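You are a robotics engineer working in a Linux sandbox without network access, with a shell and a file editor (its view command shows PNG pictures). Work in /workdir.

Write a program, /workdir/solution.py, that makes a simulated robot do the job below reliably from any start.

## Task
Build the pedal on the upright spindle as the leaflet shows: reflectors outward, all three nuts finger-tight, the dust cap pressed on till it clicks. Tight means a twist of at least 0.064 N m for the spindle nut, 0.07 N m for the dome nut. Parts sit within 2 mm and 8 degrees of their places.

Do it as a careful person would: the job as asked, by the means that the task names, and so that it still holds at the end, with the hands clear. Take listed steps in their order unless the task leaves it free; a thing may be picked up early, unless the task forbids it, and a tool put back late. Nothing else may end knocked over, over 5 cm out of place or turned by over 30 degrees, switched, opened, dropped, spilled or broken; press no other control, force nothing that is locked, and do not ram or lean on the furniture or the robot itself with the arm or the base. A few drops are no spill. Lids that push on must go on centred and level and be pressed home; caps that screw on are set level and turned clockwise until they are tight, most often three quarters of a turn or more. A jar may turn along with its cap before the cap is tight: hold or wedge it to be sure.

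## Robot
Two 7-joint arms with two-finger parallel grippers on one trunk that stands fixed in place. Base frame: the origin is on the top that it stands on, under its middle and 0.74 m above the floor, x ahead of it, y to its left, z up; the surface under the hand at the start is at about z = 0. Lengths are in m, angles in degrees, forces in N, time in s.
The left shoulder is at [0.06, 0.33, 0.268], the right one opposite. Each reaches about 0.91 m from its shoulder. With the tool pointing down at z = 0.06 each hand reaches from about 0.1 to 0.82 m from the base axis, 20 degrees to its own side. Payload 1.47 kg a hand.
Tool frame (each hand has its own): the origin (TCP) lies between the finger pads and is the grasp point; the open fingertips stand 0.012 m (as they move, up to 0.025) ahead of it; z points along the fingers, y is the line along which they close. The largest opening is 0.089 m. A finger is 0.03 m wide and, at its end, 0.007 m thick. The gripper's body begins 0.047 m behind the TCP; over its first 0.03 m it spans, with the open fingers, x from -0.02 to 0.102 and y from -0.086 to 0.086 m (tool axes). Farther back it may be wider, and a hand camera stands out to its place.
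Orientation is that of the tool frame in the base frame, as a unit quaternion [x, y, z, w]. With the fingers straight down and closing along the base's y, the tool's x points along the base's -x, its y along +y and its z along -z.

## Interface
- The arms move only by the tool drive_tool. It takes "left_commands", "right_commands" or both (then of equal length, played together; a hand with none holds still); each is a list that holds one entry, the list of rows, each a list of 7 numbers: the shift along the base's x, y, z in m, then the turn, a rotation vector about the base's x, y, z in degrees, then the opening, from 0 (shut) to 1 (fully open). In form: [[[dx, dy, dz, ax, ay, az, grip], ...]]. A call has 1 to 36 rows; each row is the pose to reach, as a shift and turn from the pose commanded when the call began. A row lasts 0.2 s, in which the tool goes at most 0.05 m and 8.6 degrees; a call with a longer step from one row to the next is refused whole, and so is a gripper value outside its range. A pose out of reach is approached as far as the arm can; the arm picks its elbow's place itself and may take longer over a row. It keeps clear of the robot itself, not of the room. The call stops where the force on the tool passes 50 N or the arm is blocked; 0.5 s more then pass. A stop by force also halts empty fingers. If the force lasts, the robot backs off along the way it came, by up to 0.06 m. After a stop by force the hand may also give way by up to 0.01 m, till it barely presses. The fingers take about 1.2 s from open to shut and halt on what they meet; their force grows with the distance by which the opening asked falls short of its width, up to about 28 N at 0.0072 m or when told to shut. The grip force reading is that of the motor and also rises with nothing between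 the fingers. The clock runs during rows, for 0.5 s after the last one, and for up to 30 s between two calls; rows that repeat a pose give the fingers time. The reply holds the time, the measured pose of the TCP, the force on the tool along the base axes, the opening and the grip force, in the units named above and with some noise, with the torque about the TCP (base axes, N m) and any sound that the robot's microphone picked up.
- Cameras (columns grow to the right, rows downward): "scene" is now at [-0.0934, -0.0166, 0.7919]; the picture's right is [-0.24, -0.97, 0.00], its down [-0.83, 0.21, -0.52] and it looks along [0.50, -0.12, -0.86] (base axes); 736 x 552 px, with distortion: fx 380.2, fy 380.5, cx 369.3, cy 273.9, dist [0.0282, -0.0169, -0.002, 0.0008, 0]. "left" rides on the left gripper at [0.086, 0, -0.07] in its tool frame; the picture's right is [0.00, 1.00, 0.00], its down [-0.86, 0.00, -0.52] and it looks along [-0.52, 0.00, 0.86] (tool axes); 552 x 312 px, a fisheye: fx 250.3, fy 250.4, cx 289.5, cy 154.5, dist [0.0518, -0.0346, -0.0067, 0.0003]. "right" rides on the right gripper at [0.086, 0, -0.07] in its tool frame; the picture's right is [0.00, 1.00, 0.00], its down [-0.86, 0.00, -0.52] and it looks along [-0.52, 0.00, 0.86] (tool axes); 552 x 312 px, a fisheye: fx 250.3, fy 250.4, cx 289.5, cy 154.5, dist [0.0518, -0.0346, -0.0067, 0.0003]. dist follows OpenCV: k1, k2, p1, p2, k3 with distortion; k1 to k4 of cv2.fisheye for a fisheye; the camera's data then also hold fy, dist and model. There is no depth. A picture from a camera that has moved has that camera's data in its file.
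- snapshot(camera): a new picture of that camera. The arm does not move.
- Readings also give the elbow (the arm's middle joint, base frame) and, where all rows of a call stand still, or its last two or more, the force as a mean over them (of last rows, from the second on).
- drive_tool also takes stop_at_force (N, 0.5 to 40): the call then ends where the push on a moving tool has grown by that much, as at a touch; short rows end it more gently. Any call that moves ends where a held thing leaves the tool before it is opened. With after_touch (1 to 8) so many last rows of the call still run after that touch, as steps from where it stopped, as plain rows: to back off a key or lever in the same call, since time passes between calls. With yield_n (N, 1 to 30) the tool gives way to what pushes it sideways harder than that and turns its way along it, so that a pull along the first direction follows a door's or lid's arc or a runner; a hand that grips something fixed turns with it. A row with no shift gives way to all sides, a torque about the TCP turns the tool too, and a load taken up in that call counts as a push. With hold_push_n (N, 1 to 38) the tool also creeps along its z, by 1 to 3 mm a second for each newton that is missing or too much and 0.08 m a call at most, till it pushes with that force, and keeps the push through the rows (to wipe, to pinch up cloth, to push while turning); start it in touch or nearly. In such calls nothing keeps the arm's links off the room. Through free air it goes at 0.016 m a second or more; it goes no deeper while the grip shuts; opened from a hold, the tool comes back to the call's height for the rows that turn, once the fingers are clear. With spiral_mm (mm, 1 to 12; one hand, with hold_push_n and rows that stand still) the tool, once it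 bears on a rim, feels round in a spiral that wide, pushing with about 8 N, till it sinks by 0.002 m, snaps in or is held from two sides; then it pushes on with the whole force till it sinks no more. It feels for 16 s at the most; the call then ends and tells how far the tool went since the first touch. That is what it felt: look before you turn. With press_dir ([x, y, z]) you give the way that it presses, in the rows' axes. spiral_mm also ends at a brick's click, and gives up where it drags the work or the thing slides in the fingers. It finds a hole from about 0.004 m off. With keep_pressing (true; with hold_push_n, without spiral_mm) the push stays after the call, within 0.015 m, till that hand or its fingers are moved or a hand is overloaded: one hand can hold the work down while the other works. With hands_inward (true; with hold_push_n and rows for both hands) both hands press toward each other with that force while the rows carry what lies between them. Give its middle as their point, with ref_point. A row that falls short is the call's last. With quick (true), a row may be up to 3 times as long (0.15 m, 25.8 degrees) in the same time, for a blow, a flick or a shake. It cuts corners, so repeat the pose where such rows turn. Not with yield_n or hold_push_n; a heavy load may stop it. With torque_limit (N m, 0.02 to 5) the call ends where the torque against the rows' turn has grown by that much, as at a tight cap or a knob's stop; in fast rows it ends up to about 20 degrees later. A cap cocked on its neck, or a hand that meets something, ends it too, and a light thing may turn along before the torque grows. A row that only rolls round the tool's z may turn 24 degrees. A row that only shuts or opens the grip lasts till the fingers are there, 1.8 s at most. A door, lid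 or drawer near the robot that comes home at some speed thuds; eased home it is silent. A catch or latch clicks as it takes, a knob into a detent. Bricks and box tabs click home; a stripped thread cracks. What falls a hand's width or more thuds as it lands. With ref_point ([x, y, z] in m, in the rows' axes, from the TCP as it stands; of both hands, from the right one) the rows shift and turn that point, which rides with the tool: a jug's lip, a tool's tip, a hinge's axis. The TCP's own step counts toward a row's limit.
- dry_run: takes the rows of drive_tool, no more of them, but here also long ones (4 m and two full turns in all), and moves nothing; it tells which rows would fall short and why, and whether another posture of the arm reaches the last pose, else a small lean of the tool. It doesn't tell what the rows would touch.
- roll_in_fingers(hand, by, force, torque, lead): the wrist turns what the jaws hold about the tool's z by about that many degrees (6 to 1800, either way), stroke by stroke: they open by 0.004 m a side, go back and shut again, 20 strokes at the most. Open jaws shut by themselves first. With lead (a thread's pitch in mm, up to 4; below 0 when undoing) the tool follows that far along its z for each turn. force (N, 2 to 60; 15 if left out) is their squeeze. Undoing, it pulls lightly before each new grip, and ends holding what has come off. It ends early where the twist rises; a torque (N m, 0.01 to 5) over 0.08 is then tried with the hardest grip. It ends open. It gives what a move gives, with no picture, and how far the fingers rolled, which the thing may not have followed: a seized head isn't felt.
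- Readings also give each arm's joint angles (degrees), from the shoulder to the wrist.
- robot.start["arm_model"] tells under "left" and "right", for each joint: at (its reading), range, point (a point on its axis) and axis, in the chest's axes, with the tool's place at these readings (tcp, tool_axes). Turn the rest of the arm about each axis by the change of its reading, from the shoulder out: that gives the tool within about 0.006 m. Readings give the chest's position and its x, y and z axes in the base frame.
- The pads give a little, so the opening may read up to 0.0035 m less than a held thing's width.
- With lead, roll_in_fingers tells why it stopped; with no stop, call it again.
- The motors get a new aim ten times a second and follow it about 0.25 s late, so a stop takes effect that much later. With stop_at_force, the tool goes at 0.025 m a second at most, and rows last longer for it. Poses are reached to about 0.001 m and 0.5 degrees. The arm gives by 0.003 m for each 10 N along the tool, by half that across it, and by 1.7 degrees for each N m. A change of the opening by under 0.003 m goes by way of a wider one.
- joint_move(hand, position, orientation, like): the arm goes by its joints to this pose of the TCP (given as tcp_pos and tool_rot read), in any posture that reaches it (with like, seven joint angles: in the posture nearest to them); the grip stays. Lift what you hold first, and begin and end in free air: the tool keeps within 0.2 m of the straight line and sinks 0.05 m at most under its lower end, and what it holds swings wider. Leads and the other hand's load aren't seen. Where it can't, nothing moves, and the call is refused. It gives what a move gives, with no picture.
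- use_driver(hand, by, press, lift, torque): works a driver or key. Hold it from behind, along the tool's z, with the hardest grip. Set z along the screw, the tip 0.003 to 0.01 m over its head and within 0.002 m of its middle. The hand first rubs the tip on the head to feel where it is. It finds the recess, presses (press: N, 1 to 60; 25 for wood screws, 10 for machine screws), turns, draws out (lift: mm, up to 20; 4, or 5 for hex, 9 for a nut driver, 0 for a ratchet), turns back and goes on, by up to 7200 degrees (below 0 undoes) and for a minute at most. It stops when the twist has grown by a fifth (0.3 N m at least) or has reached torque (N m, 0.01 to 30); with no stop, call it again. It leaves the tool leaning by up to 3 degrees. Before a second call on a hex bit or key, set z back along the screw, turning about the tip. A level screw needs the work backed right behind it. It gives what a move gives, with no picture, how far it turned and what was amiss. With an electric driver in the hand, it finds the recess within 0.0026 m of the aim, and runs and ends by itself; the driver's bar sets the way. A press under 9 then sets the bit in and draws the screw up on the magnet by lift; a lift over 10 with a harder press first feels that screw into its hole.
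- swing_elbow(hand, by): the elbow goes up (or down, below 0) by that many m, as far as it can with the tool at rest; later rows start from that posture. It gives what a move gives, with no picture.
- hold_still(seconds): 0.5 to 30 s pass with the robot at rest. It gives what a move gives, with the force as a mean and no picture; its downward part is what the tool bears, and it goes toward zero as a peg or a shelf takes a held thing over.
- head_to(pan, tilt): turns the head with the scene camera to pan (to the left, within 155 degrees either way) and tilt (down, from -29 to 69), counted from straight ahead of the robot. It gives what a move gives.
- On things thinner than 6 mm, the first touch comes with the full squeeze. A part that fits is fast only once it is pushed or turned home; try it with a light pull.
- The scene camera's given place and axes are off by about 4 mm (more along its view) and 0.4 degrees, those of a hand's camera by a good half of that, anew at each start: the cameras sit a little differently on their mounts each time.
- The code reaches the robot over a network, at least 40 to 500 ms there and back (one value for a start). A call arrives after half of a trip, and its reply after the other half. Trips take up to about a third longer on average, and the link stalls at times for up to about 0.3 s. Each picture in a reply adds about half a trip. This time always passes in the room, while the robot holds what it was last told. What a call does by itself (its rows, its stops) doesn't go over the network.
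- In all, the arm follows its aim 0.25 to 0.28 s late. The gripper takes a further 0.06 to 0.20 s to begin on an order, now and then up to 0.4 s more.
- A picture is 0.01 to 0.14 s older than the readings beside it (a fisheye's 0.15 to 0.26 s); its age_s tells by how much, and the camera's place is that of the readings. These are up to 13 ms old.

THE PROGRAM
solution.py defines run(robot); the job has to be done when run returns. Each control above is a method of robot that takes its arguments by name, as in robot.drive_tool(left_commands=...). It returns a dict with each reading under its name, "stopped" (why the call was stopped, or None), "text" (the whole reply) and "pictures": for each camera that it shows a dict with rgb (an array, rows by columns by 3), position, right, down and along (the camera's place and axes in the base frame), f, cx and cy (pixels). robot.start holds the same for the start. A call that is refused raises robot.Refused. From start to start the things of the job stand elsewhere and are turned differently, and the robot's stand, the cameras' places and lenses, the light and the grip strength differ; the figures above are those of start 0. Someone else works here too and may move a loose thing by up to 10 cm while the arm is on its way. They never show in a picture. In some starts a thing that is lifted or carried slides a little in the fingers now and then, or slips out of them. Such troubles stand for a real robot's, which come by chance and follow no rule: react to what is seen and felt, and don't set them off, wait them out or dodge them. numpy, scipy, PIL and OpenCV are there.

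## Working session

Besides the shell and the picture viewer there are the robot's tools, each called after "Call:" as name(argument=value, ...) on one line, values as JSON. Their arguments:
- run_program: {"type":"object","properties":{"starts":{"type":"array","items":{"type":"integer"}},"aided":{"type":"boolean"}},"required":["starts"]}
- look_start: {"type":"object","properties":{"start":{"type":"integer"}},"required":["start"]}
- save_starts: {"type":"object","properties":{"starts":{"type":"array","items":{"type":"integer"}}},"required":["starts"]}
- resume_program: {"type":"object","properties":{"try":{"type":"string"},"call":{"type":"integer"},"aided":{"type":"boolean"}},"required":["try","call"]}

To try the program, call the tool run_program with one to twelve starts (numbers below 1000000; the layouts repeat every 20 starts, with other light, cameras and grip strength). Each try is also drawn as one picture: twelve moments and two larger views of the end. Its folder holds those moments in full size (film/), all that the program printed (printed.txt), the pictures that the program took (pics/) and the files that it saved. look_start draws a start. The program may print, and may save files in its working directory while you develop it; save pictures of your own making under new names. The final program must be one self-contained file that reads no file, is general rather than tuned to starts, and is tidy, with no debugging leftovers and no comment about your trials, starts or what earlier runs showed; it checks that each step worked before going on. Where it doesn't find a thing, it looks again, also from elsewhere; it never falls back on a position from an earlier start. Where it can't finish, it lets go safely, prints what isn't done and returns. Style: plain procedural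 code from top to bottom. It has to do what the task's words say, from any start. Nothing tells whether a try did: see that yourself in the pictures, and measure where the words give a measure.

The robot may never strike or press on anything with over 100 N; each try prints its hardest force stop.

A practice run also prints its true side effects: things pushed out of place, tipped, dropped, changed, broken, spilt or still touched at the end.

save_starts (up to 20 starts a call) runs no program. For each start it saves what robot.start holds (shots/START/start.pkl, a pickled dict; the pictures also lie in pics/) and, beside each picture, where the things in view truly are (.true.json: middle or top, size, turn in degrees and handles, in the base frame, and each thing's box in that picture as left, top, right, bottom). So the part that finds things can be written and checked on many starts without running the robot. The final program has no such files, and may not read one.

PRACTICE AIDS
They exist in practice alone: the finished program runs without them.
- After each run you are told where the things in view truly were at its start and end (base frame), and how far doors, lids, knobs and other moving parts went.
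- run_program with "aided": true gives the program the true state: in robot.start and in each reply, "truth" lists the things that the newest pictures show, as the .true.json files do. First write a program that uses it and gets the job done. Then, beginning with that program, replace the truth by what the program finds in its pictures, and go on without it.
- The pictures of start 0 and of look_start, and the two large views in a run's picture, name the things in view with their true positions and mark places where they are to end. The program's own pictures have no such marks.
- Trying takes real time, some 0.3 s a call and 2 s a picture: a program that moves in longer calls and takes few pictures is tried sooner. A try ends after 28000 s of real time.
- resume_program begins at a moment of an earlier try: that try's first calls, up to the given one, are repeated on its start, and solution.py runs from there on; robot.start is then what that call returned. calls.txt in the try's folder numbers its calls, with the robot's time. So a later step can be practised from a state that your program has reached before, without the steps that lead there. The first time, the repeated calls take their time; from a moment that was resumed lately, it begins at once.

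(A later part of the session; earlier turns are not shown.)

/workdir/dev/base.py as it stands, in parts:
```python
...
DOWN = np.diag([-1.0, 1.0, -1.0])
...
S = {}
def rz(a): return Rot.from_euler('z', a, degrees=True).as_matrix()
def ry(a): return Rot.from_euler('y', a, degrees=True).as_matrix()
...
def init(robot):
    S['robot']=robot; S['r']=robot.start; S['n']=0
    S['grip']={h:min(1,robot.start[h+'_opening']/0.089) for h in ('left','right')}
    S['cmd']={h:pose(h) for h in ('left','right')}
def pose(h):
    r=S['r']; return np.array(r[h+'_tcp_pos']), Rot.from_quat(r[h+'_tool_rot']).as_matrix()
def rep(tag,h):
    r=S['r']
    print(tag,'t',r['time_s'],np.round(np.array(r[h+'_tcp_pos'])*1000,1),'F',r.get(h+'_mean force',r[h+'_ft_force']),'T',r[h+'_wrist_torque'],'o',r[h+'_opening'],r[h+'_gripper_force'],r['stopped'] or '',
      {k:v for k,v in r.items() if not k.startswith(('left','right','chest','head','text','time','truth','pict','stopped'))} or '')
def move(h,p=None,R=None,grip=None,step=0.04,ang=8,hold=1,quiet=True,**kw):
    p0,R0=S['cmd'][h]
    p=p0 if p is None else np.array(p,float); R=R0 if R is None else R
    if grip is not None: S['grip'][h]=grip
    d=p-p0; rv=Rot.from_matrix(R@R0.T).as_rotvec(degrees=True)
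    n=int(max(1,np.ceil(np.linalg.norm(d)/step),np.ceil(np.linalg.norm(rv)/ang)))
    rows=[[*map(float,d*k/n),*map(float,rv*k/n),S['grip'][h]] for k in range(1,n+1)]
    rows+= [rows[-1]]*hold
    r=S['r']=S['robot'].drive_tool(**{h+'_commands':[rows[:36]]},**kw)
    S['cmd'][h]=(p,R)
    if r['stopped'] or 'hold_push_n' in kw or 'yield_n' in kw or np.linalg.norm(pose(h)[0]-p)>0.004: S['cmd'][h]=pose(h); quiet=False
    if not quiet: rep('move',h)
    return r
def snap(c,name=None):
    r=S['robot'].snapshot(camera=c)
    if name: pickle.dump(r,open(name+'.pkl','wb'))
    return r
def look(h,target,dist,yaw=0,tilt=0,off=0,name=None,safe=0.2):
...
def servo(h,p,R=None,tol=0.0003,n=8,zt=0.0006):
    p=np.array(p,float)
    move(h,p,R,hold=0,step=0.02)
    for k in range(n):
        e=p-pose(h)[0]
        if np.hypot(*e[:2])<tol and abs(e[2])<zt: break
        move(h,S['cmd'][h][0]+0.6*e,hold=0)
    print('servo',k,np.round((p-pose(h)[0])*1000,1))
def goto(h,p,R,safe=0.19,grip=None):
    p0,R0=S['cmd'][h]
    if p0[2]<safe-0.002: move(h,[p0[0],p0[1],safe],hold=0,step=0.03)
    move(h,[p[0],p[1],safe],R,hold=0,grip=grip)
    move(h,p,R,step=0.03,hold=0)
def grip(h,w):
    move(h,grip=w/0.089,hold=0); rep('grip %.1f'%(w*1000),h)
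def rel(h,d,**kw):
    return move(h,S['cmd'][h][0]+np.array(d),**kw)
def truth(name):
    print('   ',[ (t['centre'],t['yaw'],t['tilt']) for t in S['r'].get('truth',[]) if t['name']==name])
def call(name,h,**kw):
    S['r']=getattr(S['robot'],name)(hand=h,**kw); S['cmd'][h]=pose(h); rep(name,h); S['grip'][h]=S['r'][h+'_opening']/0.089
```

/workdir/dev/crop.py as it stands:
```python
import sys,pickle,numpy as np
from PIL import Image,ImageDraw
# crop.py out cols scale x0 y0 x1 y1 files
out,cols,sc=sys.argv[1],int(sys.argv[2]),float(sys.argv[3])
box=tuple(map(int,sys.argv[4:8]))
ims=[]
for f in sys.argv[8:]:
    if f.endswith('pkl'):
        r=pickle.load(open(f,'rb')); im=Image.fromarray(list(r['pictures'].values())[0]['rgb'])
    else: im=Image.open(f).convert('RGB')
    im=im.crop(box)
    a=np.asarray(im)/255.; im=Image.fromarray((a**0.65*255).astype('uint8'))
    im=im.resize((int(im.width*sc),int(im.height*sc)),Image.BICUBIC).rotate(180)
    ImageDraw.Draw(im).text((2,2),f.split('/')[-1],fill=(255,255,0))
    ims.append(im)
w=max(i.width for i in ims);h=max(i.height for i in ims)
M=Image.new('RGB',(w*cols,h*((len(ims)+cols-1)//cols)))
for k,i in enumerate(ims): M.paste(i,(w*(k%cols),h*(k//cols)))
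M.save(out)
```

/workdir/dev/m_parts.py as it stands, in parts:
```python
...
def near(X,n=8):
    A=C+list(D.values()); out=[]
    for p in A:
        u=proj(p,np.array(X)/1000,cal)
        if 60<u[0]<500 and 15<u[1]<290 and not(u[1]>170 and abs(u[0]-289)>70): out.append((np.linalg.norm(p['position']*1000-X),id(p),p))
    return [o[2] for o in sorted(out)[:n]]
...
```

```bash
cd /workdir; python3 - <<'EOF'
s=open('dev/base.py').read()
s=s.replace("r['stopped'] or '',","(r['stopped'] or '')[:75],")
s=s.replace(" or np.linalg.norm(pose(h)[0]-p)>0.004: S['cmd']",": S['cmd']")
s+='''
def T(name,near=None):
    c=[t for t in S['r'].get('truth',[]) if t['name']==name]
    if near is not None: c.sort(key=lambda t:np.linalg.norm(np.array(t['centre'][:2])-near[:2]))
    return c[0] if c else None
def tr(*names):
    print('   ',[(n[-7:],[round(v*1000) for v in t['centre']],t['yaw'],t['tilt']) for n in names for t in S['r'].get('truth',[]) if t['name']==n and np.linalg.norm(np.array(t['centre'][:2])-SP)<0.06])
def push(h,n=8,rows=5,**kw):
    r=S['r']=S['robot'].drive_tool(**{h+'_commands':[[[0,0,0,0,0,0,S['grip'][h]]]*rows]},hold_push_n=n,**kw)
    S['cmd'][h]=pose(h); rep('push',h)
def insert(h,xy,zc,zend,R,sp=2,n=8,f=4):
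    """zc: TCP height at first contact"""
    servo(h,[*xy,zc+0.003],R,tol=0.0005,n=4,zt=0.002)
    r=move(h,[*S['cmd'][h][0][:2],zend],step=0.004,stop_at_force=f,quiet=False)
    for k in range(2):
        if pose(h)[0][2]<zend+0.003: break
        push(h,n,spiral_mm=sp)
'''
open('dev/base.py','w').write(s)
EOF
cat > dev/e9.py <<'EOF'
SP=np.array([0.3483,-0.1301])
def pick(h,P,z,R,w,safe=0.19):
    goto(h,[*P,z+0.025],R,grip=(w+0.012)/0.089,safe=safe)
    servo(h,[*P,z],tol=0.0004,n=5)
    grip(h,0)
    return pose(h)[0]-[*P,z]
def run(robot):
    init(robot)
    move('left',[0.3,0.3,0.35],DOWN)
    h='right'
    move(h,[0.35,-0.125,0.3],DOWN)
    R=DOWN
    print('large'); pick(h,[0.2863,0.0592],0.046,R,0.022)
    goto(h,[*SP,0.165],R); insert(h,SP,0.155,0.088,R); grip(h,0.03); 
    print('barrel'); R=rz(-90)@DOWN
    pick(h,[0.420,0.0248],0.085,R,0.022)
    goto(h,[*SP,0.215],R,safe=0.22); insert(h,SP,0.206,0.109,R); snap(h); tr('pedal barrel','large bearing'); grip(h,0.03)
    print('small'); R=DOWN
    pick(h,[0.2863,-0.0092],0.0495,R,0.016)
    goto(h,[*SP,0.165],R); insert(h,SP,0.158,0.142,R); snap(h); tr('small bearing'); grip(h,0.022); tr('small bearing')
    rel(h,[0,0,0.006]); grip(h,0.0105); servo(h,[*SP,0.151],tol=0.0005,n=3); push(h,12); tr('small bearing'); rel(h,[0,0,0.02]); snap(h); tr('small bearing','pedal barrel')
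    print('washer')
    pick(h,[0.3463,0.0594],0.0465,R,0.015)
    goto(h,[*SP,0.165],R); insert(h,SP,0.156,0.144,R); grip(h,0.021); snap(h); tr('brass washer')
    print('nut')
    pick(h,[0.3463,-0.0092],0.0485,R,0.015)
    goto(h,[*SP,0.165],R); insert(h,SP,0.157,0.155,R); snap(h); tr('spindle nut')
    for k in range(5):
        call('roll_in_fingers',h,by=900,lead=1.0,force=15,torque=0.12); tr('spindle nut','brass washer','small bearing','pedal barrel')
        if S['r']['fingers rolled']<850: break
    goto(h,[*SP,0.19],rz(-90)@DOWN); snap(h); 
    for P,yaw,side in (([0.4532,-0.1282],159.3,1),([0.4863,-0.2254],-55,-1)):
        print('tread')
        ty=(yaw-180+40)%360-400
        if ty<-320: ty+=360
        R=rz(ty)@DOWN
        pick(h,P,0.066,R,0.024)
        a=90*side; R=rz((a-180+40)%360-400)@DOWN
        goto(h,[*(SP+[0,0.029*side]),0.195],rz(-180)@DOWN,safe=0.2); move(h,R=R);  snap(h)
        b=T('pedal barrel')['yaw']; a=b if side<0 else b+180
        u=np.array([np.cos(np.radians(a)),np.sin(np.radians(a))]); R=rz(a-180)@DOWN
        insert(h,SP+0.029*u,0.184,0.111,R); snap(h); tr('rubber tread','pedal barrel')
        grip(h,0.032); tr('rubber tread','pedal barrel')
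        goto(h,[*SP,0.2],rz(-180)@DOWN,safe=0.2)
    for yaw in (-180,0):
        look(h,[0.3475,-0.2234,0.05],0.09,yaw,15,8,'refl%d'%yaw); move(h,[*SP,0.2],rz(-90)@DOWN)
    look(h,[0.362,-0.359,0.007],0.11,0,15,-5,'dome')
EOF
cat dev/base.py dev/e9.py > solution.py; cat > dev/last.sh <<'EOF'
ls -d /workdir/runs/* | tail -${1:-1}
EOF
```

```text
(no output)
```

Call:
run_program(starts=[0], aided=true)

```text
start 0: the program ran to its end; ended at 491 s after 164 calls; force stops 0; side effects: none; picture: runs/011_start0/film.png
truly, at the start (base frame, m): large bearing middle [0.286, 0.059, 0.025], turned -90.0 degrees; pedal barrel middle [0.42, 0.025, 0.052], turned -90.0 degrees; small bearing middle [0.286, -0.009, 0.025], turned -90.0 degrees; brass washer middle [0.346, 0.059, 0.023], turned -90.0 degrees; pedal end plate middle [0.295, -0.258, 0.019], turned -87.0 degrees; rubber tread middle [0.486, -0.225, 0.031], turned -55.0 degrees; amber reflector middle [0.35, -0.287, 0.041], turned 3.0 degrees; rubber tread middle [0.453, -0.128, 0.031], turned 159.0 degrees; amber reflector middle [0.347, -0.223, 0.041], turned 3.0 degrees; spindle nut middle [0.346, -0.009, 0.025], turned -90.0 degrees; dust cap middle [0.24, -0.089, 0.01], turned 60.0 degrees; dome nut middle [0.362, -0.359, 0.007], turned 98.0 degrees; dome nut middle [0.501, -0.139, 0.007], turned -40.0 degrees; spoke guard middle [0.451, 0.16, 0.077], turned -90.0 degrees; shiny twenty-eight-tooth sprocket middle [0.403, 0.16, 0.065], turned -90.0 degrees; shiny sixteen-tooth sprocket middle [0.354, 0.16, 0.041], turned -90.0 degrees
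truly, at the end (base frame, m): large bearing middle [0.348, -0.13, 0.039], turned -93.0 degrees; pedal barrel middle [0.348, -0.129, 0.078], turned -101.0 degrees; small bearing middle [0.348, -0.13, 0.118], turned -90.0 degrees; brass washer middle [0.347, 0.04, 0.011], turned 99.0 degrees; pedal end plate middle [0.295, -0.258, 0.019], turned -87.0 degrees; rubber tread middle [0.343, -0.157, 0.077], turned -101.0 degrees; amber reflector middle [0.35, -0.287, 0.041], turned 3.0 degrees; rubber tread middle [0.354, -0.101, 0.077], turned 79.0 degrees; amber reflector middle [0.347, -0.223, 0.041], turned 3.0 degrees; spindle nut middle [0.348, -0.13, 0.126], turned -102.0 degrees; dust cap middle [0.24, -0.089, 0.01], turned 60.0 degrees; dome nut middle [0.362, -0.359, 0.007], turned 98.0 degrees; dome nut middle [0.501, -0.139, 0.007], turned -40.0 degrees; peg board middle [0.327, -0.256, 0.012], turned -87.0 degrees; white seal middle [0.184, -0.505, 0.019], turned -90.0 degrees; ribbed board middle [0.148, -0.505, 0.009], turned -90.0 degrees
led': 900.0, 'strokes': 6}
    [('dle nut', [348, -130, 130], 90.0, 0), ('bearing', [348, -130, 118], -89.0, 0), (' barrel', [348, -130, 78], -101.0, 0)]
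roll_in_fingers t 353.6 [ 347.5 -130.   152.6] F [-0.09, -0.26, 0.01] T [0.01, 0.02, -0.02] o 0.0206 0.1  {'fingers rolled': 900.0, 'strokes': 8}
    [('dle nut', [348, -130, 127], -98.0, 0), ('bearing', [348, -130, 118], -89.0, 0), (' barrel', [348, -130, 78], -101.0, 0)]
roll_in_fingers t 387.8 [ 347.9 -130.2  150.1] F [0.12, 0.02, 0.09] T [-0.02, 0.02, -0.03] o 0.0212 0.1 the twist at the wrist rose to the torque asked for {'fingers rolled': 344.0, 'strokes': 5}
    [('dle nut', [348, -130, 126], -102.0, 0), ('bearing', [348, -130, 118], -89.0, 0), (' barrel', [348, -130, 78], -101.0, 0)]
tread
servo 1 [-0.1  0.  -0.4]
grip 0.0 t 400.2 [ 453.3 -128.3   66.3] F [-0.02, 0.32, -0.02] T [0.02, 0.0, 0.0] o 0.0238 27.6  
servo 3 [ 0.3 -0.1 -1.1]
move t 415.8 [ 354.  -100.8  175.7] F [0.7, 0.3, 0.4] T [-0.01, 0.01, 0.0] o 0.0238 27.6 stopped in row 5 (right hand): the force on the tool changed by as much as  
push t 430.4 [ 353.5 -101.4  111.6] F [-0.22, -0.33, 5.3] T [0.01, 0.03, 0.02] o 0.0238 27.9 stopped in row 5 (right hand): it sank and bears again, or is held from two {'the right tool went since the first touch': [-0.001, -0.0005, -0.0639]}
    [('r tread', [353, -101, 76], 79.0, 1), (' barrel', [348, -130, 79], -101.0, 1)]
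grip 32.0 t 431.9 [ 353.5 -101.4  111.5] F [0.16, -0.04, 0.24] T [0.02, 0.02, -0.01] o 0.0316 0.1  
    [('r tread', [353, -102, 77], 79.0, 0), (' barrel', [347, -130, 78], -101.0, 0)]
tread
servo 2 [ 0.3  0.1 -0.1]
grip 0.0 t 444.0 [ 486.  -225.6   66.1] F [0.11, -0.23, 0.18] T [0.0, 0.0, 0.0] o 0.0243 28.3  
servo 0 [-0.1 -0.5  0. ]
move t 453.9 [ 342.4 -158.4  183.4] F [1.0, 0.3, 0.3] T [-0.05, 0.05, -0.01] o 0.0243 27.9 stopped in row 3 (right hand): the force on the tool changed by as much as  
push t 462.5 [ 343.3 -159.4  111.5] F [-0.23, -0.33, 2.86] T [0.0, 0.0, -0.01] o 0.0243 27.2 stopped in row 5 (right hand): it sank and bears again, or is held from two {'the right tool went since the first touch': [-0.0001, -0.0008, -0.064]}
    [('r tread', [343, -158, 76], -101.0, 1), ('r tread', [354, -101, 78], 79.0, 1), (' barrel', [348, -130, 78], -101.0, 1)]
grip 32.0 t 463.9 [ 343.3 -159.4  111.4] F [0.06, 0.03, 0.31] T [0.0, -0.05, -0.01] o 0.0315 0.1  
    [('r tread', [343, -157, 77], -101.0, 0), ('r tread', [354, -101, 77], 79.0, 0), (' barrel', [348, -129, 78], -101.0, 0)]
```

```bash
cd /workdir; cat $(sh dev/last.sh)/printed.txt | cut -c1-300 | head -52
```

```text
large
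servo 3 [ 0.3  0.1 -0.5]
grip 0.0 t 12.0 [286.   59.1  46.3] F [-0.47, 0.07, 0.05] T [0.02, 0.02, 0.02] o 0.0218 28.0  
servo 2 [-0.3  0.1  0.3]
move t 22.9 [ 348.3 -130.3   89. ] F [-0.8, -0.8, -0.5] T [-0.02, -0.02, 0.01] o 0.0218 27.7  
grip 30.0 t 23.9 [ 348.3 -130.4   88.9] F [0.33, -0.22, 0.13] T [0.02, -0.04, -0.02] o 0.0298 0.0  
barrel
servo 2 [-0.2  0.3  0.1]
grip 0.0 t 33.5 [420.   24.3  86. ] F [-0.08, -0.13, -0.37] T [0.01, 0.0, 0.01] o 0.0208 28.3  
servo 3 [-0.2 -0.4 -0.9]
move t 47.4 [ 349.1 -129.4  115.3] F [-0.1, -0.5, 0.3] T [0.01, 0.02, 0.01] o 0.0208 27.8 stopped in row 27 (right hand): the force on the tool changed by as much as 
push t 64.6 [ 348.5 -128.1  114.1] F [-2.34, -1.35, 6.57] T [-0.11, 0.03, 0.01] o 0.0208 27.3  {'the right tool went since the first touch': [-0.0008, 0.0014, -0.001]}
push t 81.4 [ 347.5 -132.2  113.2] F [0.97, -0.05, 6.69] T [0.05, -0.01, -0.01] o 0.0203 27.6  {'the right tool went since the first touch': [-0.001, -0.0043, -0.0009]}
    [(' barrel', [348, -132, 78], -102.0, 1), ('bearing', [348, -130, 39], -90.0, 1)]
grip 30.0 t 83.4 [ 347.4 -132.2  113.2] F [-0.02, 0.13, 0.03] T [0.0, 0.01, 0.0] o 0.0301 0.0  
small
servo 2 [ 0.1 -0.1  0.2]
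grip 0.0 t 93.0 [286.2  -9.1  49.3] F [0.0, -0.08, 0.11] T [0.0, 0.0, -0.03] o 0.0158 28.4  
servo 3 [-0.1 -0.2 -0.2]
move t 101.9 [ 348.3 -129.6  147.3] F [0.2, 0.2, 0.2] T [0.02, 0.04, 0.01] o 0.0158 27.9 stopped in row 6 (right hand): the force on the tool changed by as much as  
push t 107.6 [ 348.5 -130.7  146.6] F [-0.74, -1.62, 7.58] T [0.03, 0.03, -0.02] o 0.0158 27.5 stopped in row 5 (right hand): it sank and bears again, or is held from two {'the right tool went since the first touch': [0.0, -0.0015, -0.0004]}
push t 124.8 [ 348.3 -129.5  145.2] F [-1.9, -0.72, 7.91] T [-0.39, 0.07, 0.02] o 0.0158 28.5  {'the right tool went since the first touch': [-0.0004, 0.0008, -0.0015]}
    [('bearing', [348, -129, 120], -89.0, 4)]
grip 22.0 t 126.9 [ 348.1 -129.6  145.2] F [0.0, -0.1, -0.06] T [0.02, -0.02, 0.01] o 0.022 0.0  
    [('bearing', [348, -130, 118], -89.0, 0)]
grip 10.5 t 129.2 [ 348.5 -128.2  148.9] F [-0.26, -4.03, 1.21] T [-0.21, 0.01, 0.04] o 0.0109 3.1  
servo 2 [-0.4 -0.7 -1.1]
push t 134.1 [ 347.9 -128.7  145.7] F [-2.51, -2.18, 9.7] T [-0.14, 0.15, 0.0] o 0.0103 1.6  
    [('bearing', [348, -130, 118], -89.0, 0)]
    [('bearing', [348, -130, 118], -89.0, 0), (' barrel', [348, -130, 78], -101.0, 0)]
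washer
servo 4 [-0.5  0.7 -0.1]
move t 147.1 [347.5  60.8  51.1] F [-0.2, 0.34, 2.17] T [0.01, 0.0, 0.0] o 0.0 22.1 stopped in row 1 (right hand): the held thing left the tool; the commanded  
grip 0.0 t 147.1 [347.5  60.8  51.1] F [-0.2, 0.34, 2.17] T [0.01, 0.0, 0.0] o 0.0 22.1 stopped in row 1 (right hand): the held thing left the tool; the commanded  
servo 0 [-0.1  0.   1.1]
move t 153.1 [ 348.6 -129.7  155.2] F [0.1, 0.0, 0.3] T [0.0, 0.0, -0.01] o 0.0 23.0 stopped in row 3 (right hand): the force on the tool changed by as much as  
push t 170.3 [ 347.6 -126.5  155.4] F [-2.32, -1.84, 8.06] T [-0.08, 0.09, -0.01] o 0.0 23.2  {'the right tool went since the first touch': [-0.0012, 0.0031, 0.0]}
push t 187.1 [ 347.2 -128.2  155.2] F [-0.31, -0.85, 7.96] T [-0.06, -0.03, 0.02] o 0.0 22.5  {'the right tool went since the first touch': [-0.0003, -0.0016, 0.0]}
grip 21.0 t 189.2 [ 346.9 -128.7  155.1] F [-0.27, 0.34, 0.14] T [-0.01, -0.01, 0.02] o 0.0207 0.1  
    []
nut
servo 4 [-0.3 -0.5 -1. ]
grip 0.0 t 199.1 [346.6  -8.7  49.5] F [-0.13, 0.0, 0.25] T [0.01, -0.01, 0.01] o 0.0128 28.3  
servo 3 [ 1.2  0.5 -0.6]
move t 208.3 [ 347.7 -129.9  158.1] F [0.3, 0.0, 0.0] T [0.01, 0.07, 0.03] o 0.0126 27.1 stopped in row 3 (right hand): the force on the tool changed by as much as  
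push t 214.3 [ 346.9 -130.4  158.2] F [-2.12, -0.71, 7.53] T [0.0, -0.01, 0.0] o 0.0134 28.4 stopped in row 5 (right hand): it sank and bears again, or is held from two {'the right tool went since the first touch': [-0.001, -0.0007, 0.0]}
push t 224.2 [ 347.4 -130.3  157.9] F [-1.9, 0.22, 7.93] T [0.03, 0.01, -0.02] o 0.0126 28.1 stopped in row 5 (right hand): it sank and bears again, or is held from two {'the right tool went since the first touch': [0.0001, -0.0002, -0.0003]}
    [('dle nut', [348, -130, 134], -89.0, 0)]
roll_in_fingers t 274.9 [ 348.1 -130.4  155. ] F [-0.03, -0.13, 0.03] T [0.01, 0.0, -0.03] o 0.0213 0.0  {'fingers rolled': 900.0, 'strokes': 6}
    [('dle nut', [348, -130, 130], 90.0, 0), ('bearing', [348, -130, 118], -89.0, 0), (' barrel', [348, -130, 78], -101.0, 0)]
roll_in_fingers t 353.6 [ 347.5 -130.   152.6] F [-0.09, -0.26, 0.01] T [0.01, 0.02, -0.02] o 0.0206 0.1  {'fingers rolled': 900.0, 'strokes': 8}
    [('dle nut', [348, -130, 127], -98.0, 0), ('bearing', [348, -130, 118], -89.0, 0), (' barrel', [348, -130, 78], -101.0, 0)]
```

```bash
cd /workdir; R=runs/011_start0; python3 dev/crop.py pics/a.png 4 3.2 220 20 360 240 $R/refl0.pkl $R/refl-180.pkl $R/dome.pkl $(ls $R/pics/*right.png | tail -4 | head -1)
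```

```text
(no output)
```

View /workdir/pics/a.png

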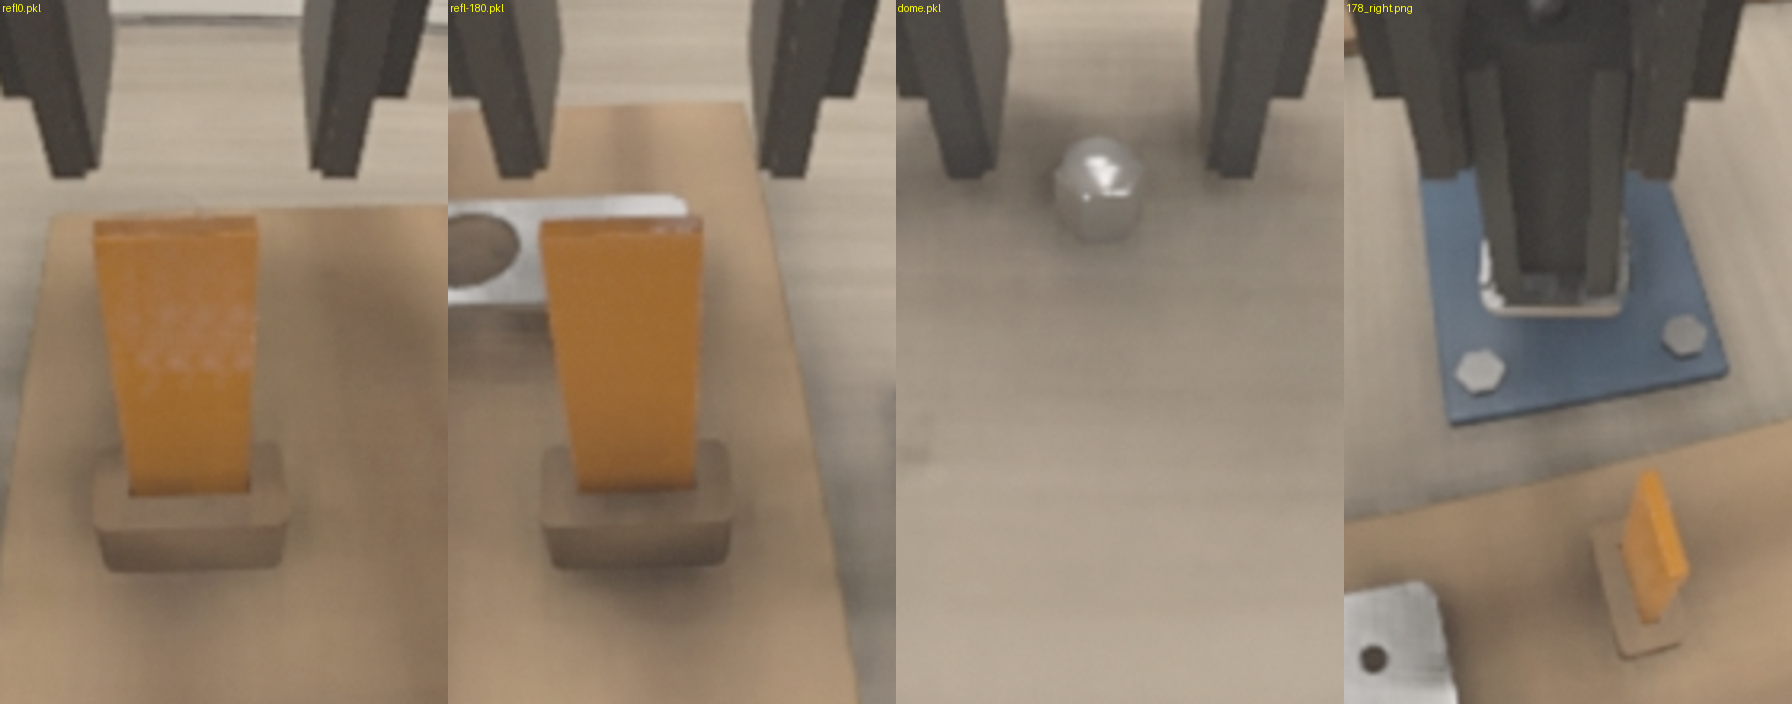

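```bash
cd /workdir; cat > dev/e10.py <<'EOF'
SP=np.array([0.3483,-0.1301])
def pick(h,P,z,R,w,safe=0.19):
    goto(h,[*P,z+0.025],R,grip=(w+0.012)/0.089,safe=safe)
    servo(h,[*P,z],tol=0.0004,n=5)
    grip(h,0)
    return pose(h)[0]-[*P,z]
def run(robot):
    init(robot)
    move('left',[0.3,0.3,0.35],DOWN)
    h='right'
    move(h,[0.35,-0.125,0.3],DOWN)
    P=np.array([0.3473,-0.2233])
    def looks(n):
        for k,(yaw,tl) in enumerate(((0,15),(-180,15))):
            move(h,[*SP,0.2],rz(-90)@DOWN)
            look(h,[0.3485,-0.255,0.05],0.10,yaw,tl,8,'%s%d'%(n,k))
            rel(h,[0,0,0.1])
    looks('a')
    move(h,[*SP,0.2],rz(-90)@DOWN)
    pick(h,P,0.08,rz(3)@DOWN,0.016); snap(h,'held0')
    rel(h,[0,0,0.03]); snap(h,'held1'); move(h,R=rz(-87)@DOWN); snap(h,'held2'); move(h,R=rz(-177)@DOWN);  snap(h,'held3')
    insert(h,P,0.09,0.08,rz(-177)@DOWN); grip(h,0.03); truth('amber reflector')
    rel(h,[0,0,0.1]); looks('b')
    move(h,[0.4,-0.1,0.25],rz(-90)@DOWN); move(h,[0.45,-0.12,0.25],ry(-35)@DOWN,grip=1)
    look(h,[0.605,-0.14,0.135],0.14,0,30,10,'leaf',safe=0.2)
EOF
cat dev/base.py dev/e10.py > solution.py
```

```text
(no output)
```

Call:
run_program(starts=[0], aided=true)

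```text
start 0: the program ran to its end; ended at 95 s after 46 calls; force stops 0; side effects: none; picture: runs/012_start0/film.png
truly, at the start (base frame, m): large bearing middle [0.286, 0.059, 0.025], turned -90.0 degrees; pedal barrel middle [0.42, 0.025, 0.052], turned -90.0 degrees; small bearing middle [0.286, -0.009, 0.025], turned -90.0 degrees; brass washer middle [0.346, 0.059, 0.023], turned -90.0 degrees; pedal end plate middle [0.295, -0.258, 0.019], turned -87.0 degrees; rubber tread middle [0.486, -0.225, 0.031], turned -55.0 degrees; amber reflector middle [0.35, -0.287, 0.041], turned 3.0 degrees; rubber tread middle [0.453, -0.128, 0.031], turned 159.0 degrees; amber reflector middle [0.347, -0.223, 0.041], turned 3.0 degrees; spindle nut middle [0.346, -0.009, 0.025], turned -90.0 degrees; dust cap middle [0.24, -0.089, 0.01], turned 60.0 degrees; dome nut middle [0.362, -0.359, 0.007], turned 98.0 degrees; dome nut middle [0.501, -0.139, 0.007], turned -40.0 degrees; spoke guard middle [0.451, 0.16, 0.077], turned -90.0 degrees; shiny twenty-eight-tooth sprocket middle [0.403, 0.16, 0.065], turned -90.0 degrees; shiny sixteen-tooth sprocket middle [0.354, 0.16, 0.041], turned -90.0 degrees
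truly, at the end (base frame, m): large bearing middle [0.286, 0.059, 0.025], turned -90.0 degrees; pedal barrel middle [0.42, 0.025, 0.052], turned -90.0 degrees; small bearing middle [0.286, -0.009, 0.025], turned -90.0 degrees; brass washer middle [0.346, 0.059, 0.023], turned -90.0 degrees; pedal end plate middle [0.295, -0.258, 0.019], turned -87.0 degrees; rubber tread middle [0.486, -0.225, 0.031], turned -55.0 degrees; amber reflector middle [0.35, -0.287, 0.041], turned 3.0 degrees; rubber tread middle [0.453, -0.128, 0.031], turned 159.0 degrees; amber reflector middle [0.346, -0.223, 0.041], turned -178.0 degrees; spindle nut middle [0.346, -0.009, 0.025], turned -90.0 degrees; dust cap middle [0.24, -0.089, 0.01], turned 60.0 degrees; dome nut middle [0.362, -0.359, 0.007], turned 98.0 degrees; dome nut middle [0.501, -0.139, 0.007], turned -40.0 degrees; leaflet middle [0.63, -0.139, 0.133], turned -92.0 degrees; sprocket spacer middle [0.321, 0.282, 0.027], turned -90.0 degrees; sprocket spacer middle [0.257, 0.282, 0.027], turned -90.0 degrees
servo 1 [-0.1  0.2  0. ]
grip 0.0 t 34.2 [ 347.4 -223.6   79.9] F [-0.01, -0.08, 0.15] T [-0.02, -0.02, 0.02] o 0.016 28.0  
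servo 2 [-0.4  0.  -0.7]
move t 45.6 [ 346.9 -223.1   93.4] F [0.2, -1.2, 1.0] T [0.03, 0.03, -0.01] o 0.016 27.7 stopped in row 2 (right hand): the force on the tool changed by as much as  
push t 63.6 [ 346.3 -222.6   79.4] F [-0.11, -0.73, 7.57] T [-0.17, -0.11, 0.06] o 0.016 27.3  {'the right tool went since the first touch': [-0.001, 0.0007, -0.0003]}
grip 30.0 t 65.3 [ 346.2 -222.9   79.5] F [-0.05, 0.02, 0.26] T [0.02, 0.01, 0.01] o 0.0299 0.1  
    [([0.35, -0.287, 0.041], 3.0, 0), ([0.346, -0.223, 0.041], -178.0, 0)]
```

```bash
cd /workdir; R=$(sh dev/last.sh); python3 dev/crop.py pics/a.png 3 2.4 165 20 415 240 $R/{a0,a1,held1,b0,b1,leaf}.pkl
```

```text
(no output)
```

View /workdir/pics/a.png

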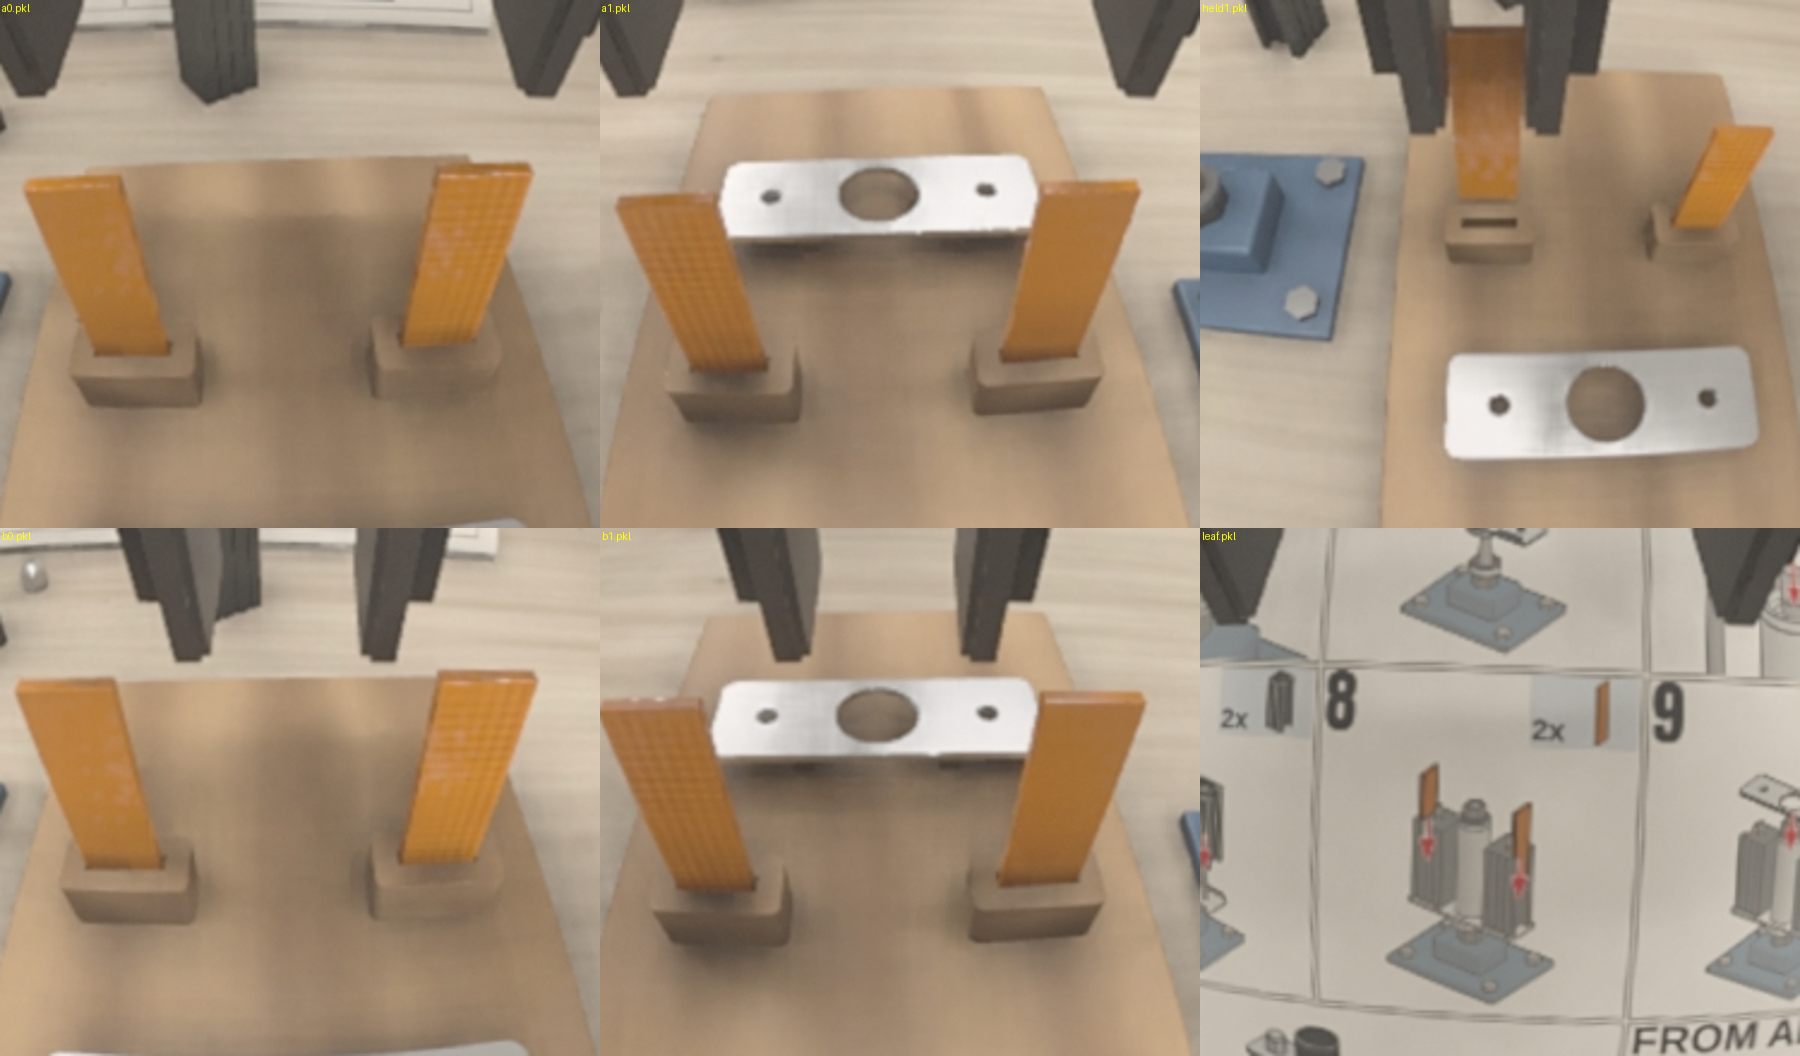

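```bash
cd /workdir; cat > dev/e9.py <<'EOF'
SP=np.array([0.3483,-0.1301])
def pick(h,P,z,R,w,safe=0.19):
    goto(h,[*P,z+0.025],R,grip=(w+0.012)/0.089,safe=safe)
    servo(h,[*P,z],tol=0.0004,n=5)
    grip(h,0)
    return pose(h)[0]-[*P,z]
def yawR(a): return rz((a+320)%360-320)@DOWN
def turn(h,R,p=None):
    move(h,p,rz(-140)@DOWN,hold=0); move(h,R=R,hold=0)
def side_dir(h,side):
    snap(h); b=T('pedal barrel')['yaw']; a=b if side<0 else b+180
    return a,np.array([np.cos(np.radians(a)),np.sin(np.radians(a))])
def run(robot):
    init(robot)
    move('left',[0.3,0.3,0.35],DOWN)
    h='right'
    move(h,[0.35,-0.125,0.3],DOWN)
    R=DOWN
    print('large'); pick(h,[0.2863,0.0592],0.046,R,0.022)
    goto(h,[*SP,0.165],R); insert(h,SP,0.155,0.088,R); grip(h,0.03); 
    print('barrel'); R=rz(-90)@DOWN
    pick(h,[0.420,0.0248],0.085,R,0.022)
    goto(h,[*SP,0.215],R,safe=0.22); insert(h,SP,0.206,0.114,R); grip(h,0.03); snap(h); tr('pedal barrel','large bearing'); 
    print('small'); R=DOWN
    pick(h,[0.2863,-0.0092],0.0475,R,0.016)
    goto(h,[*SP,0.165],R); insert(h,SP,0.158,0.143,R); snap(h); tr('small bearing'); grip(h,0.022); tr('small bearing')
    print('washer')
    pick(h,[0.3463,0.0594],0.0445,R,0.015)
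    goto(h,[*SP,0.165],R); insert(h,SP,0.154,0.144,R); grip(h,0.021); snap(h); tr('brass washer','small bearing')
    print('nut')
    pick(h,[0.3463,-0.0092],0.047,R,0.015)
    goto(h,[*SP,0.165],R); insert(h,SP,0.156,0.154,R); snap(h); tr('spindle nut')
    for k in range(2):
        call('roll_in_fingers',h,by=1800,lead=1.25,force=15,torque=0.12); tr('spindle nut','brass washer','small bearing','pedal barrel')
        if S['r']['stopped']: break
    goto(h,[*SP,0.19],rz(-90)@DOWN); snap(h); 
    for P,yaw,side in (([0.4532,-0.1282],159.3,1),([0.4863,-0.2254],-55,-1)):
        print('tread')
        turn(h,yawR(yaw-180)); pick(h,P,0.066,yawR(yaw-180),0.024); rel(h,[0,0,0.135])
        turn(h,yawR(90*side-180),[*(SP+[0,0.029*side]),0.2]); a,u=side_dir(h,side)
        insert(h,SP+0.029*u,0.184,0.112,yawR(a-180)); snap(h); tr('rubber tread','pedal barrel')
        grip(h,0.032); tr('rubber tread','pedal barrel'); rel(h,[0,0,0.09])
    for P,side in (([0.3473,-0.2233],1),([0.3503,-0.2872],-1)):
        print('refl')
        turn(h,yawR(3)); pick(h,P,0.083,yawR(3),0.016); rel(h,[0,0,0.12])
        turn(h,yawR(90*side-180),[*(SP+[0,0.0375*side]),0.2]); a,u=side_dir(h,side)
        insert(h,SP+0.0375*u,0.1815,0.135,yawR(a-180)); snap(h); tr('amber reflector','pedal barrel')
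        grip(h,0.024); snap(h); tr('amber reflector','pedal barrel'); rel(h,[0,0,0.07])
    print('plate')
    turn(h,yawR(-87)); pick(h,[0.2953,-0.258],0.040,yawR(-87),0.029); rel(h,[0,0,0.14])
    move(h,[*SP,0.17]); a,u=side_dir(h,1)
    insert(h,SP,0.1415,0.131,yawR(a-180)); snap(h); tr('pedal end plate','pedal barrel')
    grip(h,0.036); snap(h); tr('pedal end plate','pedal barrel'); rel(h,[0,0,0.06])
    for P,yaw,side in (([0.362,-0.359],98,1),([0.501,-0.139],-40,-1)):
        print('dome')
        y=(yaw+90+30)%60-30
        turn(h,yawR(y)); pick(h,P,0.0275,yawR(y),0.013); rel(h,[0,0,0.14])
        turn(h,yawR(90*side-180),[*(SP+[0,0.029*side]),0.165]); a,u=side_dir(h,side)
        insert(h,SP+0.029*u,0.145,0.142,yawR(a-180)); snap(h); tr('dome nut','pedal barrel')
        for k in range(3):
            call('roll_in_fingers',h,by=1200,lead=0.8,force=15,torque=0.12); tr('dome nut','pedal barrel')
            if S['r']['stopped']: break
        rel(h,[0,0,0.05]); snap(h); tr('dome nut','pedal barrel')
    print('cap')
    turn(h,yawR(-90)); pick(h,[0.2402,-0.0888],0.031,yawR(-90),0.025); rel(h,[0,0,0.14])
    move(h,[*SP,0.17]); a,u=side_dir(h,1)
    insert(h,SP,0.152,0.147,yawR(a-180)); snap(h); tr('dust cap')
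    push(h,25,rows=10);  tr('dust cap')
    grip(h,0.035); rel(h,[0,0,0.04]); grip(h,0.0); rel(h,[0,0,-0.03],stop_at_force=4,quiet=False); push(h,30,rows=10); tr('dust cap')
    rel(h,[0,0,0.04],grip=1)
    for yaw in (0,-90): look(h,[*SP,0.09],0.16,yaw,25,8,'end%d'%yaw)
EOF
cat dev/base.py dev/e9.py > solution.py
```

```text
(no output)
```

Call:
run_program(starts=[0], aided=true)

```text
start 0: the program ran to its end; ended at 627 s after 287 calls; force stops 0; side effects: none; picture: runs/013_start0/film.png
truly, at the start (base frame, m): large bearing middle [0.286, 0.059, 0.025], turned -90.0 degrees; pedal barrel middle [0.42, 0.025, 0.052], turned -90.0 degrees; small bearing middle [0.286, -0.009, 0.025], turned -90.0 degrees; brass washer middle [0.346, 0.059, 0.023], turned -90.0 degrees; pedal end plate middle [0.295, -0.258, 0.019], turned -87.0 degrees; rubber tread middle [0.486, -0.225, 0.031], turned -55.0 degrees; amber reflector middle [0.35, -0.287, 0.041], turned 3.0 degrees; rubber tread middle [0.453, -0.128, 0.031], turned 159.0 degrees; amber reflector middle [0.347, -0.223, 0.041], turned 3.0 degrees; spindle nut middle [0.346, -0.009, 0.025], turned -90.0 degrees; dust cap middle [0.24, -0.089, 0.01], turned 60.0 degrees; dome nut middle [0.362, -0.359, 0.007], turned 98.0 degrees; dome nut middle [0.501, -0.139, 0.007], turned -40.0 degrees; spoke guard middle [0.451, 0.16, 0.077], turned -90.0 degrees; shiny twenty-eight-tooth sprocket middle [0.403, 0.16, 0.065], turned -90.0 degrees; shiny sixteen-tooth sprocket middle [0.354, 0.16, 0.041], turned -90.0 degrees
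truly, at the end (base frame, m): large bearing middle [0.348, -0.13, 0.039], turned -101.0 degrees; pedal barrel middle [0.348, -0.13, 0.078], turned -113.0 degrees; small bearing middle [0.348, -0.13, 0.118], turned -57.0 degrees; brass washer middle [0.348, -0.13, 0.122], turned -171.0 degrees; pedal end plate middle [0.347, -0.13, 0.111], turned -112.0 degrees; rubber tread middle [0.336, -0.156, 0.077], turned -112.0 degrees; amber reflector middle [0.136, -0.176, 0.008], turned -59.0 degrees; rubber tread middle [0.359, -0.103, 0.08], turned 87.0 degrees; amber reflector middle [0.328, 0.043, 0.012], turned 51.0 degrees; spindle nut middle [0.348, -0.13, 0.127], turned 57.0 degrees; dust cap middle [0.348, -0.13, 0.126], turned 28.0 degrees; dome nut middle [0.359, -0.103, 0.121], turned -117.0 degrees; dome nut middle [0.401, -0.155, 0.007], turned -124.0 degrees; peg board middle [0.326, -0.257, 0.012], turned -87.0 degrees; peg board middle [0.357, 0.025, 0.019], turned -90.0 degrees; leaflet middle [0.63, -0.139, 0.133], turned -92.0 degrees
27.8  
    [('ome nut', [356, -102, 122], -16.0, 0), (' barrel', [348, -130, 78], -106.0, 0)]
roll_in_fingers t 545.8 [ 357.9 -102.3  142.5] F [0.18, 2.11, 0.25] T [0.05, -0.01, 0.05] o 0.0179 0.0 the twist at the wrist rose to the torque asked for {'fingers rolled': 83.0, 'strokes': 2}
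    [('ome nut', [359, -105, 122], -118.0, 1), (' barrel', [348, -130, 78], -114.0, 1)]
    [('ome nut', [358, -103, 121], -116.0, 0), (' barrel', [347, -130, 78], -112.0, 0)]
dome
servo 1 [0.2 0.  0.1]
grip 0.0 t 559.6 [ 500.8 -139.    27.3] F [-0.08, -0.17, 0.07] T [0.02, -0.01, 0.02] o 0.011 27.5  
move t 565.1 [ 366.1 -158.1  165.9] F [0.7, -0.7, -0.1] T [0.02, 0.0, -0.01] o 0.0 20.9 stopped in row 17 (right hand): the held thing left the tool; the commanded {'heard': 'thud'}
servo 3 [-0.4 -0.1 -0.2]
move t 574.5 [ 338.5 -157.4  143. ] F [-0.8, -0.2, 0.1] T [0.02, -0.03, -0.01] o 0.0 20.9  
    [('ome nut', [358, -103, 121], -116.0, 0), ('ome nut', [401, -155, 7], -124.0, 0), (' barrel', [347, -130, 78], -112.0, 0)]
roll_in_fingers t 576.7 [ 338.5 -157.3  143.1] F [0.07, -0.09, 0.08] T [-0.02, 0.04, 0.02] o 0.0 20.9 the jaws are shut, and hold nothing {'fingers rolled': 0.0, 'strokes': 0}
    [('ome nut', [358, -103, 121], -116.0, 0), ('ome nut', [401, -155, 7], -124.0, 0), (' barrel', [347, -130, 78], -112.0, 0)]
    [('ome nut', [358, -103, 121], -116.0, 0), ('ome nut', [401, -155, 7], -124.0, 0), (' barrel', [347, -130, 78], -112.0, 0)]
cap
servo 4 [-0.1  0.4  0.1]
grip 0.0 t 593.9 [240.3 -89.3  30.8] F [0.0, 0.07, 0.1] T [-0.01, 0.0, -0.02] o 0.0248 28.0  
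servo 3 [ 0.  -0.4 -0.2]
move t 603.1 [ 348.1 -130.6  147.7] F [-0.3, 0.0, 0.1] T [-0.01, 0.01, 0.0] o 0.0248 28.0 stopped in row 4 (right hand): the force on the tool changed by as much as  
    [('ust cap', [348, -130, 127], 38.0, 0)]
push t 605.8 [ 349.3 -128.4  143.6] F [-6.8, -4.4, 21.03] T [-0.07, 0.24, 0.0] o 0.0248 27.7  {'heard': 'snap'}
    [('ust cap', [349, -129, 126], 37.0, 1)]
grip 35.0 t 607.9 [ 349.2 -128.5  144.6] F [-0.06, -0.13, -0.1] T [-0.02, -0.01, 0.0] o 0.035 0.0  {'heard': 'pop'}
grip 0.0 t 610.4 [ 347.5 -130.6  171.9] F [-0.2, 0.06, 0.0] T [-0.02, 0.0, 0.04] o 0.0 23.1  
move t 611.9 [ 348.2 -130.   160.9] F [-0.3, -0.9, 0.9] T [-0.02, 0.02, 0.01] o 0.0 21.8 stopped in row 1 (right hand): the force on the tool changed by as much as  
push t 614.6 [ 349.3 -128.7  159.2] F [-6.1, -5.47, 25.96] T [-0.29, 0.21, -0.05] o 0.0 21.9  {'heard': 'snap'}
    [('ust cap', [349, -129, 126], 28.0, 1)]
```

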